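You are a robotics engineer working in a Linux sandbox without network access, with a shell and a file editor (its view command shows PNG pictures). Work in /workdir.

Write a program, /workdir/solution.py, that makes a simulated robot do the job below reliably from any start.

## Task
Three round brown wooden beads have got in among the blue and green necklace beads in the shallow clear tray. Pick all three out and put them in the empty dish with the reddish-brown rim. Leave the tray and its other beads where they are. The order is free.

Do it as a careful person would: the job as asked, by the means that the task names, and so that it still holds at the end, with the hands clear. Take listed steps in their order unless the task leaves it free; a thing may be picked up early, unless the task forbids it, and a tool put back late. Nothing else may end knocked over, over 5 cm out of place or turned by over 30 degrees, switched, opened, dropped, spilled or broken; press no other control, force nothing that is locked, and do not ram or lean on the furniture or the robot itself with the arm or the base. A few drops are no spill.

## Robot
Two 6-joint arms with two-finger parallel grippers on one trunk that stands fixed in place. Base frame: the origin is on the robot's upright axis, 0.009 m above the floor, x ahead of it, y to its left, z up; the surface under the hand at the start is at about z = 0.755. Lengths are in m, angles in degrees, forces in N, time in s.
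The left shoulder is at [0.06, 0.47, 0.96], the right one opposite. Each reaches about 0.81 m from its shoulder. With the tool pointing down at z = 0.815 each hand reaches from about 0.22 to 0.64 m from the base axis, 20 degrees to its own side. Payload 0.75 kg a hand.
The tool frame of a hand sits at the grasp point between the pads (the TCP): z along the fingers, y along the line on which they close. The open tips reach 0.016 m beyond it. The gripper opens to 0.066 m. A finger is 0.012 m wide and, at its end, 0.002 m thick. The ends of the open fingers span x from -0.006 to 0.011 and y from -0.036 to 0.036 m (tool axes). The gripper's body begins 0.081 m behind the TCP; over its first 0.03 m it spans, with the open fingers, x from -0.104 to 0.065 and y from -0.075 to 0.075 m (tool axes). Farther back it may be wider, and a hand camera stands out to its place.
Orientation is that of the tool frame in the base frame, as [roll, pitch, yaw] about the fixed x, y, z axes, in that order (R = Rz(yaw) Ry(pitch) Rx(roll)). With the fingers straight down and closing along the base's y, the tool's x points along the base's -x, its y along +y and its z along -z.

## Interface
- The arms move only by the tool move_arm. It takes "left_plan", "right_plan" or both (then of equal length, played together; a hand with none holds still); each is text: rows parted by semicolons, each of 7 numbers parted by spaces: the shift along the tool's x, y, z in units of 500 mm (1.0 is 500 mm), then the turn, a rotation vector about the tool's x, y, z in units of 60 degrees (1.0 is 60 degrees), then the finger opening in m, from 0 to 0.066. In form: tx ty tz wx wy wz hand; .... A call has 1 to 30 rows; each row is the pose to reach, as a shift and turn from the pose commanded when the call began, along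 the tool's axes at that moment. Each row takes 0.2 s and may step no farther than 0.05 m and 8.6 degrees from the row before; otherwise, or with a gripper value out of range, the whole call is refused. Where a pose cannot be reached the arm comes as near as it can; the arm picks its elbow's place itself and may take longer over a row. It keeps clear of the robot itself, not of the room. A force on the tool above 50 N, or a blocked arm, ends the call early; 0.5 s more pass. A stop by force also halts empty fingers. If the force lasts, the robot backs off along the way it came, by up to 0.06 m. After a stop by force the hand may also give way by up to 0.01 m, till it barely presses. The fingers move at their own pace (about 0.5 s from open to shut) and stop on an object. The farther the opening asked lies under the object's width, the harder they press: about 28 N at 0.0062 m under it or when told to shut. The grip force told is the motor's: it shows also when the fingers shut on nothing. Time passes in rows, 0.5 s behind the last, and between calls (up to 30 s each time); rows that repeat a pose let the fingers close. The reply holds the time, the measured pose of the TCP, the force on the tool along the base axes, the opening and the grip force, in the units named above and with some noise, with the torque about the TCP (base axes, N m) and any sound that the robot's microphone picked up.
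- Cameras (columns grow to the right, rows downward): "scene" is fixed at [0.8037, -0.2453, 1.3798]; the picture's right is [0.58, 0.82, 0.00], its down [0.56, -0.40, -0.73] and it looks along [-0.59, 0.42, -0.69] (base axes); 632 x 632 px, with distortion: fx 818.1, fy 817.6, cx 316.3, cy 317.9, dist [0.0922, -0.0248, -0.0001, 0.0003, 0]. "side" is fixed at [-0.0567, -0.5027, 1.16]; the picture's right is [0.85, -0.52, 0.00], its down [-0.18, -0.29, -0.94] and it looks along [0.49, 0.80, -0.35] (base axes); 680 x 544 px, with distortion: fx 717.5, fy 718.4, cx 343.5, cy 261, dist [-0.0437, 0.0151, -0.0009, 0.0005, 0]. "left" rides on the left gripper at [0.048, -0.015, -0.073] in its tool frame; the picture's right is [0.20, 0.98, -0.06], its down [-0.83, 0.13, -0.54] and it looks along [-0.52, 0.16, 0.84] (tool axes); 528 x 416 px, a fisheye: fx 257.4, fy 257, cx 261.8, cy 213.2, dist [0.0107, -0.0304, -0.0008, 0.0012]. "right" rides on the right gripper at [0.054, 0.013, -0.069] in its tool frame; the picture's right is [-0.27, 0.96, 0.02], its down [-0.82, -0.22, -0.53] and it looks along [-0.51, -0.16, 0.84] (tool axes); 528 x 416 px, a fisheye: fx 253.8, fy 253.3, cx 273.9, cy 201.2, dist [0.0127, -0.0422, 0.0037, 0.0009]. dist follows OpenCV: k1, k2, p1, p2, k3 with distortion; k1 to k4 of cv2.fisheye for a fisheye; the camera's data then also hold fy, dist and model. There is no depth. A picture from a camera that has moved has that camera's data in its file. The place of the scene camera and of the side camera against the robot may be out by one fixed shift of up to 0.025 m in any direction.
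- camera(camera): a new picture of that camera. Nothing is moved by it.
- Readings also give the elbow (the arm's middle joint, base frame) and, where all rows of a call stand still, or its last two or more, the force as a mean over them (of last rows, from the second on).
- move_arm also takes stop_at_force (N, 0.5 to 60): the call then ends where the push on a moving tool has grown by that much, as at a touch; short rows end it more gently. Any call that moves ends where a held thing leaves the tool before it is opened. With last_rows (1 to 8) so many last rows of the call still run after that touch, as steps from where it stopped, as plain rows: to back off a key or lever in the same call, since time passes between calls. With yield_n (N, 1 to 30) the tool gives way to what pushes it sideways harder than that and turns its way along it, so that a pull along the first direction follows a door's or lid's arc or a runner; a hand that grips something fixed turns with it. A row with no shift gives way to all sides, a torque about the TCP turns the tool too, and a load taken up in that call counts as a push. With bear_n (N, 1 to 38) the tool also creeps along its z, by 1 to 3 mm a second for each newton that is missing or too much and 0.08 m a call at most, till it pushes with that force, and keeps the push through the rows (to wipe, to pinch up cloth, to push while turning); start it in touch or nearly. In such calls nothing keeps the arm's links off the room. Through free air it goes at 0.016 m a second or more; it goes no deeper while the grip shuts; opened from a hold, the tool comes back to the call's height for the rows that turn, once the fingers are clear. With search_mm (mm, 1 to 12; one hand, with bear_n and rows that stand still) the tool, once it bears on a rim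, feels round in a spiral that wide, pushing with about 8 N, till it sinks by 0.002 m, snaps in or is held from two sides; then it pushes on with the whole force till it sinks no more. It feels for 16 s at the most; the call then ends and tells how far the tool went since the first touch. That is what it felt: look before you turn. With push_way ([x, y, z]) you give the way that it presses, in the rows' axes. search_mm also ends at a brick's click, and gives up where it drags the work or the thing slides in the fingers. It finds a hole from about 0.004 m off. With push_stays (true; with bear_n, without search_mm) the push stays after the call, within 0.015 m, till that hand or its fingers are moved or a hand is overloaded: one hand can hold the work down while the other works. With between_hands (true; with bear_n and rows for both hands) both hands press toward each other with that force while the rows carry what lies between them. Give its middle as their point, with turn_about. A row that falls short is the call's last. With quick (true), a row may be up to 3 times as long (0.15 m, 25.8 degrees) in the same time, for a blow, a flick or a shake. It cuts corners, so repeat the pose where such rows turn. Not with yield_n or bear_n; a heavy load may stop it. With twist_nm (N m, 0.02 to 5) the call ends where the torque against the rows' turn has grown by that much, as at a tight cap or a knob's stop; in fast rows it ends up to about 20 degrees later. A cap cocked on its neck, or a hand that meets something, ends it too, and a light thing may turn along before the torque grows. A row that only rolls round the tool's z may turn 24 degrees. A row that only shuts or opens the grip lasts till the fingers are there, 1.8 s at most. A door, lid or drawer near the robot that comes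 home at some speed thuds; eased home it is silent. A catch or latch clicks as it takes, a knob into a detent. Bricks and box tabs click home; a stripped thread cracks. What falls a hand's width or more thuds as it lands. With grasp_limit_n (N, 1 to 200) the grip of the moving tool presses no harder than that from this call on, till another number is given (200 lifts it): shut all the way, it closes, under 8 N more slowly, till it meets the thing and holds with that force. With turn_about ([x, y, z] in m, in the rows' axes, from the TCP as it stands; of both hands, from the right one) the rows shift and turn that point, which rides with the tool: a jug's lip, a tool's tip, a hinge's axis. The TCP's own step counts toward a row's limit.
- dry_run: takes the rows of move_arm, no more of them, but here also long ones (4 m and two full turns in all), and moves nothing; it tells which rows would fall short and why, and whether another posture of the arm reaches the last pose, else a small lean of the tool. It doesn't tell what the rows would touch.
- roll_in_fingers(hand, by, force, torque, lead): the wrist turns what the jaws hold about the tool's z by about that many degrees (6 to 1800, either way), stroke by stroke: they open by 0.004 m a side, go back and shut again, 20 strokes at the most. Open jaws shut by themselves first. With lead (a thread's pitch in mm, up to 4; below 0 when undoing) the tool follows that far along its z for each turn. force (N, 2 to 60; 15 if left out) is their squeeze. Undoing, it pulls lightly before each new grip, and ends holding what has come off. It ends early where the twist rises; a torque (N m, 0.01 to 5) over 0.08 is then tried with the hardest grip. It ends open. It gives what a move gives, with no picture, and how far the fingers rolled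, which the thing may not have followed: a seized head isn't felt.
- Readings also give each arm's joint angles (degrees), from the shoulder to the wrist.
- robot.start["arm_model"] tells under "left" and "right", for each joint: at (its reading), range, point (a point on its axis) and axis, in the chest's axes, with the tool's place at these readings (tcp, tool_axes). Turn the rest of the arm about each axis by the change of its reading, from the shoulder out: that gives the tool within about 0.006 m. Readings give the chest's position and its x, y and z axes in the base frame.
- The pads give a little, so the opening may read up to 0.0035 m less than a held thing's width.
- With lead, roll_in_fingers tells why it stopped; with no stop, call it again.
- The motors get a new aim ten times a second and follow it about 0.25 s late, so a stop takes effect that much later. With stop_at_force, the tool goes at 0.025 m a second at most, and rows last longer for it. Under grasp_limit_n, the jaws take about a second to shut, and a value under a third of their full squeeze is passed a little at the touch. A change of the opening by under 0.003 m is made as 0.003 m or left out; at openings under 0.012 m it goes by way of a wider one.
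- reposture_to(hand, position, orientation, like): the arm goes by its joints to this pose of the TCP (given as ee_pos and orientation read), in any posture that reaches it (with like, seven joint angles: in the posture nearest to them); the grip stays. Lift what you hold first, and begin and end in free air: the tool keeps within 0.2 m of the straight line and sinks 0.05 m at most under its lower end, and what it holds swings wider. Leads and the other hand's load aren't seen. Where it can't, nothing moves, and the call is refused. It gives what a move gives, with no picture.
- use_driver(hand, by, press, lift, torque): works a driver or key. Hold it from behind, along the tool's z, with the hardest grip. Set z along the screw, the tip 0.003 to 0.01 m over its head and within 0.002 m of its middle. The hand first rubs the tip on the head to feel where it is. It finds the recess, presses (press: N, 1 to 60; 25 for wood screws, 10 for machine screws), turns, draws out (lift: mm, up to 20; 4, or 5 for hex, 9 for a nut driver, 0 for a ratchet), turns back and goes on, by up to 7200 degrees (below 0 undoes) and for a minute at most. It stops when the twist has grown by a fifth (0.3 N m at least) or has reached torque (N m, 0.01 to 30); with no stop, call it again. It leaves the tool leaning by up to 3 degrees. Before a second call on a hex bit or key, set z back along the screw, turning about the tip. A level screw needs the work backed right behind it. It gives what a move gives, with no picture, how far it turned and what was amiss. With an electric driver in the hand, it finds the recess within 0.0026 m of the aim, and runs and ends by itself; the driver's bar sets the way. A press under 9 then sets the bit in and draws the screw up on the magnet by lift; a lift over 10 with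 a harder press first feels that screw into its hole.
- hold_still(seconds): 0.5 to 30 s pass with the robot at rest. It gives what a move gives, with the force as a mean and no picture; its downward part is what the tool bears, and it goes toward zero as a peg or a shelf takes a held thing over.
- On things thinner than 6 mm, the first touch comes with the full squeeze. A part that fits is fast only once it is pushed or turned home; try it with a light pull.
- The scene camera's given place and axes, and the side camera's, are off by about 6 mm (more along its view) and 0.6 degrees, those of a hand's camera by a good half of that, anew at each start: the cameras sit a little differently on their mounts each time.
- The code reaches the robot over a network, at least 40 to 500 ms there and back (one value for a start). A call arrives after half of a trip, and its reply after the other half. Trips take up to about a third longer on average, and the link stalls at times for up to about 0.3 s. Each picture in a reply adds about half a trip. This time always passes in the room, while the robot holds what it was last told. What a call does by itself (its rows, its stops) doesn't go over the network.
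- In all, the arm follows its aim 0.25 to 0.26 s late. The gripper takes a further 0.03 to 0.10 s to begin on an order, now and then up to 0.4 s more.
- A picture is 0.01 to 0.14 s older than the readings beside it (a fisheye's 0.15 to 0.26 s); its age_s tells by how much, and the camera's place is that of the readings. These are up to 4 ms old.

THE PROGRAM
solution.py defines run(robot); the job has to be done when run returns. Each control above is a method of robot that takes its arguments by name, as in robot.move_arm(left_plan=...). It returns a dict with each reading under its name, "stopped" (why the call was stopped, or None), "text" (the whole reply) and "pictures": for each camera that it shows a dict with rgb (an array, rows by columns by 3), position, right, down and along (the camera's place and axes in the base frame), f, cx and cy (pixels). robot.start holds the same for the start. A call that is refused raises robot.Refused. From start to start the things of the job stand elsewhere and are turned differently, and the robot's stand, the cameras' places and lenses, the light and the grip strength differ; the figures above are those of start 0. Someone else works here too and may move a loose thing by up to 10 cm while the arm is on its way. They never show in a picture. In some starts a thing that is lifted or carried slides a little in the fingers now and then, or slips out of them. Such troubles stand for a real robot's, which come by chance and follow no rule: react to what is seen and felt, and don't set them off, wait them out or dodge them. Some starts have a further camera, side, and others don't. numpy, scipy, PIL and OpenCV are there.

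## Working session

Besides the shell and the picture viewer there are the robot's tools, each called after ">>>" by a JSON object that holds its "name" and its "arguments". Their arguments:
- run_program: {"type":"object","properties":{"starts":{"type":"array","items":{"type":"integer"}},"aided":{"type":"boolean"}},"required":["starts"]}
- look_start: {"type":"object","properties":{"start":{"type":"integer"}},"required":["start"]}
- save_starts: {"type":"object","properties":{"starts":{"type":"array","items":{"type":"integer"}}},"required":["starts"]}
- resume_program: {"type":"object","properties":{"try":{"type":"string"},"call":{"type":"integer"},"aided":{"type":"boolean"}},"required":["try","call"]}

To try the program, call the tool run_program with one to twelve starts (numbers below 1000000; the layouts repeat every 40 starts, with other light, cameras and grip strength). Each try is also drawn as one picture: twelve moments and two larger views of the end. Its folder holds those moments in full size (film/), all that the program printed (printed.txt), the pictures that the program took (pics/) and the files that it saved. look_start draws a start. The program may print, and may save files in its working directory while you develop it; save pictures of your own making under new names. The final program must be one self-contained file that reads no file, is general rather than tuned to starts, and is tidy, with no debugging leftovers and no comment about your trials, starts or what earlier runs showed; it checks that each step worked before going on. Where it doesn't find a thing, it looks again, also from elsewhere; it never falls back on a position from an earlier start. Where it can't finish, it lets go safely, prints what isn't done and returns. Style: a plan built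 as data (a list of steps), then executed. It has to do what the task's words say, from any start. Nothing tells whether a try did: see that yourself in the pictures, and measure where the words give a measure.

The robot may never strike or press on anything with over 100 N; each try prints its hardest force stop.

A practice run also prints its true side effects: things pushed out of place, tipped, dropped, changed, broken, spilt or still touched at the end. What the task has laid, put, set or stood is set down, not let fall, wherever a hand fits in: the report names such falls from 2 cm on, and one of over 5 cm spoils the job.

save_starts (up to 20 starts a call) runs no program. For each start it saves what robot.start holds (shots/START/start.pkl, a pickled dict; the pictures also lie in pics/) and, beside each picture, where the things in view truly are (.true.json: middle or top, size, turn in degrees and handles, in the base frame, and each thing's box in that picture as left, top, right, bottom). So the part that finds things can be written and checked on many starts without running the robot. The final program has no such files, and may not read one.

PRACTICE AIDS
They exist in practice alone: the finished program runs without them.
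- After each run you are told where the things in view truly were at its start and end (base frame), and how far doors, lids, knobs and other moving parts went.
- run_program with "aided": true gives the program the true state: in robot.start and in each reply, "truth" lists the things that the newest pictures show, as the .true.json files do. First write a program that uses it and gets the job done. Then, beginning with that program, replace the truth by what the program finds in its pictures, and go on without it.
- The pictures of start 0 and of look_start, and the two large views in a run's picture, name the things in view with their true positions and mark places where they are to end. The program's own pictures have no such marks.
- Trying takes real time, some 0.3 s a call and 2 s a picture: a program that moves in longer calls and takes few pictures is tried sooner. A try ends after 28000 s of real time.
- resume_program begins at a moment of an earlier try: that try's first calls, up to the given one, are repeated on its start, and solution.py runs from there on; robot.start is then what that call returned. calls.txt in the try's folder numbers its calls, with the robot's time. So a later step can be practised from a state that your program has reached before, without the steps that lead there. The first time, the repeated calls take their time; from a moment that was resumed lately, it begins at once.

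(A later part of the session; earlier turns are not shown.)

```bash
cd /workdir && sed -n 940,1333p solution.py
```

```text
def look_around(job):
    """Views from all cameras, each time with the hands at another lookout."""
    lookout = next(job.lookouts)
    if lookout is None:
        return [View(picture) for picture in job.robot.start["pictures"].values()]
    for arm in sorted(job.arms, key=lambda arm: arm is not job.arm):
        go_to_lookout(job, arm, lookout)
    views = [take_view(job.robot, name) for name in job.robot.start["pictures"]
             if job.arm is None or name != job.arm.hand]
    views = [view.at(Pose(view.place + job.level_shift * UP, view.axes)) for view in views]
    return views if job.arm is None else views + [job.arm.look()]


def locate(job):
    """Rough places of the loose beads and of the dish."""
    views = look_around(job)

    def take_best(ignored):
        groups = find_bead_groups(views, job.heights(), ignored)
        if groups:
            job.group = max(groups, key=lambda group: group.score).middle

    if not job.calibrated:
        take_best([job.searched] * len(views))
    if job.group is None:
        raise Miss("no wooden beads in sight")
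    rings = [find_ring(view, np.array([0.5, 0, job.group[2] + DISH_RIM]), 0.75, 0.002) for view in views]
    best = max(rings, key=lambda ring: ring.score + sum(
        other.score for other in rings if apart(ring.middle, other.middle) < 0.07))
    if best.score < RING_SEEN:
        raise Miss("the dish is not in sight")
    job.dish = best
    take_best([[ring if apart(ring.middle, best.middle) < 0.07 else best, *job.searched] for ring in rings])


def choose_arm(job):
    """Work with the arm that has to reach least far, and park the other."""
    def stretch(arm):
        distance = max(apart(job.group, arm.shoulder) + 0.03, apart(job.dish.middle, arm.shoulder) - 0.01)
        return distance + 0.05 * job.out_of_reach[arm] - 0.04 * (arm is job.arm)

    best = min(job.arms, key=stretch)
    if best is not job.arm and not job.holding():
        job.arm, job.calibrated = best, False
    for arm in job.arms:
        if arm is not job.arm:
            go_to_lookout(job, arm, LOOKOUTS[0])


def move_group(job, group):
    """Take over a better place of the beads; all other heights go with theirs."""
    rise = group[2] - job.group[2]
    job.group = group
    if not job.calibrated:
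        job.level_shift += rise
        job.dish = job.dish._replace(middle=job.dish.middle + rise * UP)


def find_group_nearby(job, standoff):
    """Point the hand camera at the loose beads, following them if they are not where they were."""
    for _ in range(3):
        job.arm.go(job.arm.facing(job.group, standoff))
        view = job.arm.look()
        groups = find_bead_groups([view], job.heights(), [[job.dish]])
        if not groups:
            break
        expected = job.group
        move_group(job, max(groups, key=lambda group: group.score - 8 * apart(group.middle, expected)).middle)
        if apart(job.group, expected) < 0.4 * standoff:
            return view
    job.searched.append(Ring(job.group, 0.05, 0))
    raise Miss("the hand camera does not see the beads")


def measure_beads(job, viewpoints, leeway):
    """Fix the loose beads' places from several viewpoints; gives the views."""
    arm, shots, sightings, places = job.arm, [], [], np.zeros((0, 3))
    for standoff, side, roll in viewpoints:
        pose = arm.facing(job.group, standoff, side * DEG, roll * DEG)
        if pose is None:
            continue
        arm.go(pose)
        view = arm.look()
        shots.append((view, arm.joints))
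        found = [(place, disc) for place, disc in beads_in(view, job.group[2], job.width, 0.55)
                 if apart(place, job.group) < 0.1 and job.loose(place)]
        if not found:
            continue
        seen, discs = np.array([place for place, _ in found]), [disc for _, disc in found]
        numbers, shift = np.full(len(seen), -1), 0
        if len(places):
            rows, columns, shift = pair_up(seen, places)
            numbers[rows] = columns
        new = numbers < 0
        numbers[new] = len(places) + np.arange(new.sum())
        places = np.r_[places, seen[new] + shift]
        sightings.append(Sighting(arm.joints, numbers, np.array([disc.ray for disc in discs]) @ view.axes,
                                  np.array([disc.angle for disc in discs])))
    if len(sightings) < 0.65 * len(viewpoints):
        raise Miss("the beads show in too few pictures")
    places, width, errors, scatter = fit_beads(arm, sightings, places, job.width, leeway)
    places = places[np.bincount(np.concatenate([s.numbers for s in sightings])) > len(sightings) / 2]
    if scatter > 0.0018 or not 0 < len(places) <= BEAD_COUNT:
        raise Miss("the pictures of the beads do not agree")
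    job.beads, job.width, arm.errors = places, width, errors
    move_group(job, places.mean(0))
    return [view.at(arm.camera(joints, errors)) for view, joints in shots]


def calibrate(job):
    """Find how the camera sits on the hand, and how far the joints' readings are out."""
    arm = job.arm
    arm.opening = OPEN
    views = [find_group_nearby(job, standoff) for standoff in (0.2, 0.13)]
    fits = [fit_fingers(view.at(arm.told_mount), arm.gap) for view in views]
    fits = [fit for fit in fits if fit is not None]
    if not fits:
        raise Miss("the fingertips do not show clearly")
    change = np.mean(fits, axis=0)
    arm.mount = Pose(arm.told_mount.place + change[:3], turn(change[3:]) @ arm.told_mount.axes)
    measure_beads(job, CALIBRATION_VIEWS, ARM_LEEWAY)
    job.calibrated = True


def sight_dish(job):
    """Update the dish from a new picture; gives the view and how far the dish was off."""
    view = job.arm.look()
    ring = find_ring(view, job.dish.middle, 0.14, 0.0015)
    if ring.score < RING_SEEN:
        raise Miss("the hand camera does not see the dish")
    ring = find_ring(view, ring.middle, 0.01, 0.0005, (ring.radius - 0.0015, ring.radius + 0.0015))
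    job.dish, off = ring, apart(ring.middle, job.dish.middle)
    return view, off


def beads_in_dish(job, view):
    height = job.dish.middle[2] - DISH_DEPTH + job.width / 2
    return [place for place, _ in beads_in(view, height, job.width, 0.5) if not job.loose(place)]


def inspect_dish(job):
    """Fix the dish's rim from two sides and count the beads in it."""
    arm = job.arm
    for _ in range(3):
        views, rings = [], []
        for roll in sorted((-45 * DEG, 45 * DEG), key=lambda roll: abs(roll - arm.attitude(arm.pinch())[2])):
            arm.go(arm.facing(job.dish.middle, 0.09, roll=roll))
            views.append(sight_dish(job)[0])
            rings.append(job.dish)
        middle, scatter = crossing([view.place for view in views], [ring.middle for ring in rings])
        if scatter < 0.002 and abs(middle[2] - job.group[2] - DISH_RIM) < 0.025:
            scale = length(middle - views[-1].place) / length(job.dish.middle - views[-1].place)
            job.dish = job.dish._replace(middle=middle, radius=job.dish.radius * scale)
            job.in_dish = max((beads_in_dish(job, view) for view in views), key=len)
            return
    raise Miss("the pictures of the dish do not agree")


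def survey(job):
    """Measure the loose beads and what stands around them."""
    job.arm.opening = OPEN
    find_group_nearby(job, 0.11)
    views = measure_beads(job, SURVEY_VIEWS, 0)
    tray = find_tray(views, job.group + TRAY_RIM * UP, job.width)
    if tray.score > TRAY_SEEN or job.tray is None:
        job.tray = tray
    job.walls = wall_balls(np.r_[tray_rim(job.tray), dish_rim(job.dish)])
    job.small_beads = find_small_beads(views, job.group - job.width / 2 * UP)


def choose_grasp(job):
    """Take the bead that is easiest to get at."""
    grasps = [best_grasp(job.arm, bead, job.width, job.walls,
                         [job.small_beads, balls(np.delete(job.beads, i, 0), job.width / 2)], job.tried)
              for i, bead in enumerate(job.beads)]
    job.grasp = min(filter(None, grasps), key=lambda grasp: grasp.cost, default=None)
    if job.grasp is None or free_spot(job.arm, job.dish, job.in_dish, job.width) is None:
        job.out_of_reach[job.arm] += 1
        raise Miss("the beads or the dish are out of reach")
    job.tried.append(job.grasp)


def sight_bead(job, bead):
    place = trace_bead(job.arm.look(), bead, job.width)
    if place is None:
        raise Miss("the bead is no longer where it was")
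    return place


def trim_depth(job, sense):
    """The camera tells distance least well: reach deeper after an empty grip, less deep after a touch."""
    job.extra_depth = np.clip(job.extra_depth + 0.0015 * sense, -0.0045, 0.0045)


def close_in(job):
    """Bring the open fingers around the bead, lining up anew at each stage."""
    arm, (_, bead, axes, offset, opening) = job.arm, job.grasp
    arm.opening = opening
    arm.go(Pose(bead - axes @ (offset + RUN_UP * UP), axes))
    bead = sight_bead(job, bead + job.extra_depth * axes[:, 2])
    for standoff, tolerance in APPROACH:
        shortfall = 0.0
        for lenience in LENIENCES:
            arm.nudge(Pose(bead - axes @ (offset + standoff * UP), axes), tolerance)
            bead = sight_bead(job, bead)
            miss = (bead - arm.pinch().place) @ axes - offset - standoff * UP
            if (np.abs(miss) / lenience < tolerance).all():
                break
            shortfall += miss[2]
            if shortfall > MOST_SHORTFALL or lenience == LENIENCES[-1]:
                if standoff == 0 and miss[2] > 0:
                    trim_depth(job, -1)
                raise Miss("the fingers do not settle on the bead")


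def grip(job):
    try:
        job.arm.set_fingers(0)
    finally:
        if not job.holding():
            trim_depth(job, 1)
    if job.arm.gap > job.width + 0.0025:
        job.arm.set_fingers(job.grasp.opening)
        raise Miss("the fingers did not close on the bead alone")


def lift(job):
    """Lift the bead a little and make sure that the tray stays down, then lift it clear."""
    arm = job.arm
    before, gripped = arm.look(), arm.pinch()
    arm.shift(0.02 * UP, pace=0.006)
    if rose_with_hand(before, arm.look(), job.grasp.bead - job.width / 4 * UP):
        arm.go(gripped, pace=0.004)
        arm.set_fingers(job.grasp.opening)
        raise Miss("the tray came up with the bead")
    arm.go(arm.facing(job.grasp.bead + CARRY_HEIGHT * UP, roll=arm.attitude(gripped)[2]), pace=0.008)


def carry(job):
    """Take the bead, low over the bench, to above a free spot in the dish."""
    arm = job.arm
    for _ in range(4):
        job.spot = free_spot(arm, job.dish, job.in_dish, job.width)
        if job.spot is None:
            raise Miss("the dish is out of reach")
        arm.glide(Pose(at_height(job.spot.place, job.dish.middle[2] - DISH_RIM + CARRY_HEIGHT), job.spot.axes))
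        view, off = sight_dish(job)
        if off < 0.004:
            return
        job.in_dish = beads_in_dish(job, view)
    raise Miss("the dish does not stay in place")


def at_rim(job):
    """Whether the fingers have come down to the dish's rim, as they do if the hand has to lean far."""
    place, axes = job.arm.pinch()
    return finger_room(place[None], axes[None], (0, job.width), wall_balls(dish_rim(job.dish)))[0] < 0


def lower(job):
    """Go down in small steps until the dish's floor stops the bead, then ease off. Friction also stalls
    the arm now and then, so the higher above the expected floor, the longer a stall has to last."""
    arm = job.arm
    level = job.dish.middle[2] - DISH_DEPTH + job.width / 2
    arm.go(Pose(at_height(job.spot.place, level + 0.011), job.spot.axes), pace=0.007)
    stalls, easy_aim, height = 0, arm.aim, arm.pinch().place[2] - level
    while stalls < np.clip(1 + height / 0.0035, 2, 6) and height > -0.014:
        if height < 0.013 and at_rim(job):
            break
        arm.nudge(Pose(arm.pinch().place - 0.0025 * UP, arm.pinch().axes), 0.001)
        before, height = height, min(height, arm.pinch().place[2] - level)
        stalls, easy_aim = (stalls + 1, easy_aim) if before - height < 0.0011 else (0, arm.aim)
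    arm.follow([easy_aim])
    if abs(height) > 0.014:
        raise Miss("the dish's floor is not where it should be")


def let_go(job):
    job.arm.set_fingers(job.width + RELEASE)
    back_off(job)


def back_off(job):
    """Raise the fingers out of the tray or the dish, draw them back, and open them fully if they are empty."""
    arm = job.arm
    clear = CARRY_HEIGHT if job.holding() else CARRY_HEIGHT + 0.015
    for way, height in ((UP, 0.03), (-arm.pinch().axes[:, 2], clear)):
        rise = job.group[2] + height - arm.pinch().place[2]
        if rise > 0.005:
            arm.shift(way * rise / way[2], pace=0.008)
    if not job.holding():
        arm.opening = OPEN


def recover(job):
    """Get clear after a miss. A bead that has slipped out is looked for under the hand next."""
    arm = job.arm
    if arm is None:
        return
    if arm.opening == 0 and not arm.holding():
        arm.opening = job.width
        if job.loose(arm.pinch().place):
            job.group = at_height(arm.pinch().place, job.group[2])
    back_off(job)


def confirm(job, count):
    inspect_dish(job)
    if len(job.in_dish) < count:
        raise Miss(f"the dish shows {len(job.in_dish)} wooden beads instead of {count}")


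def withdraw(job):
    """Leave the hand open and clear; a bead still held goes back to where it lay."""
    if job.holding():
        for height in (CARRY_HEIGHT, 0.01, 0):
            job.arm.glide(Pose(job.grasp.bead + height * UP, job.grasp.axes))
        let_go(job)
    if job.arm is not None:
        back_off(job)
        go_to_lookout(job, job.arm, LOOKOUTS[0])


# ---------------------------------------------------------------- the plan

# A step is skipped unless it is needed. After its misses, the plan goes back to each of its retries in turn.
Step = namedtuple("Step", "name action needed retries")


def build_plan():
    def unfinished(job):
        return len(job.in_dish) < BEAD_COUNT

    def is_low(job):
        return job.holding() and job.arm.pinch().place[2] < job.grasp.bead[2] + 0.015

    def bead_steps(count):
        def to_place(job):
            return len(job.in_dish) < count

        def to_fetch(job):
            return to_place(job) and not job.holding()

        return [Step("survey", survey, to_fetch, ["survey", "locate"]),
                Step("choose a grasp", choose_grasp, to_fetch, ["locate"]),
                Step("close in", close_in, to_fetch, ["survey"]),
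                Step("grip", grip, to_fetch, ["survey"]),
                Step("lift", lift, is_low, ["survey"]),
                Step("carry", carry, to_place, ["inspect the dish"]),
                Step("lower", lower, to_place, ["inspect the dish"]),
                Step("let go", let_go, to_place, ["inspect the dish"]),
                Step("confirm", partial(confirm, count=count), to_place, ["inspect the dish"])]

    plan = [Step("locate", locate, unfinished, ["locate"]),
            Step("choose the arm", choose_arm, unfinished, ["locate"]),
            Step("calibrate", calibrate, lambda job: not job.calibrated, ["calibrate", "locate"]),
            Step("inspect the dish", inspect_dish, unfinished, ["locate"])]
    for count in range(1, BEAD_COUNT + 1):
        plan += bead_steps(count)
    return plan


def attempt(name, action, job):
    """Whether an action works out. A refused call and a fit without a solution count as misses."""
    try:
        action(job)
    except (Miss, job.robot.Refused, ValueError) as miss:
        print(f"{name}: {miss}")
        return False
    return True


def execute(plan, job):
    index, misses = 0, Counter()
    while index < len(plan) and sum(misses.values()) < MOST_MISSES:
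        step = plan[index]
        if not step.needed(job) or attempt(step.name, step.action, job):
            index += 1
            continue
        retry = step.retries[misses[index] % len(step.retries)]
        misses[index] += 1
        attempt("recover", recover, job)
        index = max(i for i in range(index + 1) if plan[i].name == retry)


def run(robot):
    job = Job(robot)
    execute(build_plan(), job)
    if not any(attempt("withdraw", withdraw, job) for _ in range(3)):
        print("Not done: the hand could not be taken clear.")
    if len(job.in_dish) < BEAD_COUNT:
        print(f"Not done: {BEAD_COUNT - len(job.in_dish)} of the wooden beads are not in the dish.")
    else:
        print("Done: all three wooden beads lie in the dish.")
```

```bash
cd /workdir/dev && cat build.py && ls src && tail -c 200 src/4_*.py | cat -A | tail -5; head -3 src/5_job.py
```

```text
import sys,glob,re
final=len(sys.argv)>1 and sys.argv[1]=='final'
parts=sorted(glob.glob('/workdir/dev/src/[1-5]_*.py'))
t=''.join(open(p).read() for p in parts)
clean=''.join(l for l in t.splitlines(True) if not l.rstrip().endswith('# DEV'))
dev=t+open('/workdir/dev/src/9_dev.py').read()
if 'inject' in sys.argv: dev+=open('/workdir/dev/src/8_inject.py').read()
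open('/workdir/dev/sol.py','w').write(dev)
if not (len(sys.argv)>1 and sys.argv[1]=='offline'):
    open('/workdir/solution.py','w').write(clean if final else dev)
1_head.py
2_vision.py
3_arm.py
4_plan.py
5_job.py
8_inject.py
9_dev.py
s)), repeat=max(1, BEAD_COUNT - len(others)))))$
    totals = costs[orders].sum(0) + sum(clashes[first, later] for first, later in combinations(orders, 2))$
    return poses[orders[0, totals.argmin()]]$
# ---------------------------------------------------------------- the steps

class Job:
```

```bash
cd /workdir && python - <<'E'
import ast,re,collections
src=open('solution.py').read()
t=ast.parse(src)
words=collections.Counter(re.findall(r'[A-Za-z_]\w*',src))
names=set()
for n in ast.walk(t):
    if isinstance(n,(ast.FunctionDef,ast.ClassDef)): names.add(n.name)
    if isinstance(n,ast.Name) and isinstance(n.ctx,ast.Store): names.add(n.id)
    if isinstance(n,ast.alias): names.add(n.asname or n.name)
    if isinstance(n,ast.Attribute) and isinstance(n.ctx,ast.Store): names.add(n.attr)
print('once:',[n for n in names if words[n]<2])
for f in ast.walk(t):
    if isinstance(f,ast.FunctionDef):
        st={n.id for n in ast.walk(f) if isinstance(n,ast.Name) and isinstance(n.ctx,ast.Store)}|{a.arg for a in f.args.args}
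        ld={n.id for n in ast.walk(f) if isinstance(n,ast.Name) and isinstance(n.ctx,ast.Load)}
        u=st-ld-{'_','self'}
        if u: print(f.name,u)
E
```

```text
once: ['run']
```

```bash
cd /workdir/dev && printf '\n\n' >> src/4_plan.py && python build.py final && cd /workdir && grep -n -B3 "^# ------" solution.py | head -50; python -c "import solution; print('ok')"; cp solution.py dev/final_031.py; grep -n "DEV" dev/src/[1-5]*.py | head -30
```

```text
75-    """A step did not work out."""
76-
77-
78:# ---------------------------------------------------------------- geometry
--
158-    return (middle, radius, on) if low < radius < high else None
159-
160-
161:# ---------------------------------------------------------------- pictures
--
543-    return change if np.percentile(np.abs(misses(change)), 80) < 0.7 else None
544-
545-
546:# ---------------------------------------------------------------- the arm
--
808-    return x[10:].reshape(-1, 3), x[9], arm.errors + x[:9] * leeway, scatter
809-
810-
811:# ---------------------------------------------------------------- room for the fingers
--
895-    return poses[orders[0, totals.argmin()]]
896-
897-
898:# ---------------------------------------------------------------- the steps
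--
1262-        go_to_lookout(job, job.arm, LOOKOUTS[0])
1263-
1264-
1265:# ---------------------------------------------------------------- the plan
ok
dev/src/2_vision.py:336:    print("rose %.2f" % (rose - stayed))  # DEV
dev/src/5_job.py:74:    print("rings", [(r.middle, round(r.score, 2)) for r in rings])  # DEV
dev/src/5_job.py:79:    print("group", job.group, "dish", best)  # DEV
dev/src/5_job.py:89:    print("arm", best.hand, [round(stretch(a), 3) for a in job.arms])  # DEV
dev/src/5_job.py:116:        print("nearby", job.group)  # DEV
dev/src/5_job.py:147:    print("sightings", [list(map(int, s.numbers)) for s in sightings])  # DEV
dev/src/5_job.py:151:    print("fit", places, "w %.2f" % (width * 1e3), errors[:6] / DEG, errors[6:] / DEG, "scatter %.2f" % (scatter * 1e3))  # DEV
dev/src/5_job.py:167:    print("finger fits", np.array(fits) * 1e3)  # DEV
dev/src/5_job.py:180:    print("ring", ring)  # DEV
dev/src/5_job.py:203:        print("dish", middle, "scatter %.2f" % (scatter * 1e3))  # DEV
dev/src/5_job.py:208:            print("in dish", job.dish, job.in_dish)  # DEV
dev/src/5_job.py:223:    print("tray score %.2f" % tray.score, "small", len(job.small_beads))  # DEV
dev/src/5_job.py:224:    job.views = views  # DEV
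dev/src/5_job.py:237:    dev_grasp(job, grasps)  # DEV
dev/src/5_job.py:244:    print("    sight", np.round((place - bead) * 1e3, 1), end=" ")  # DEV
dev/src/5_job.py:265:            print("standoff", standoff, "miss", np.round(miss * 1e3, 1), "att", np.round(turn_vector(arm.pinch().axes.T @ axes) / DEG, 1), np.sign(arm.slack).astype(int))  # DEV
dev/src/5_job.py:281:    print("gap %.1f" % (job.arm.gap * 1e3))  # DEV
dev/src/5_job.py:306:        print("spot", (job.spot.place - job.dish.middle) * 1e3, arm.attitude(job.spot) / DEG)  # DEV
dev/src/5_job.py:334:        print("  lower %.1f" % ((arm.pinch().place[2] - level) * 1e3))  # DEV
dev/src/5_job.py:427:    print("==", name, DEV["calls"])  # DEV
dev/src/5_job.py:432:        dev_miss(name, miss)  # DEV
```

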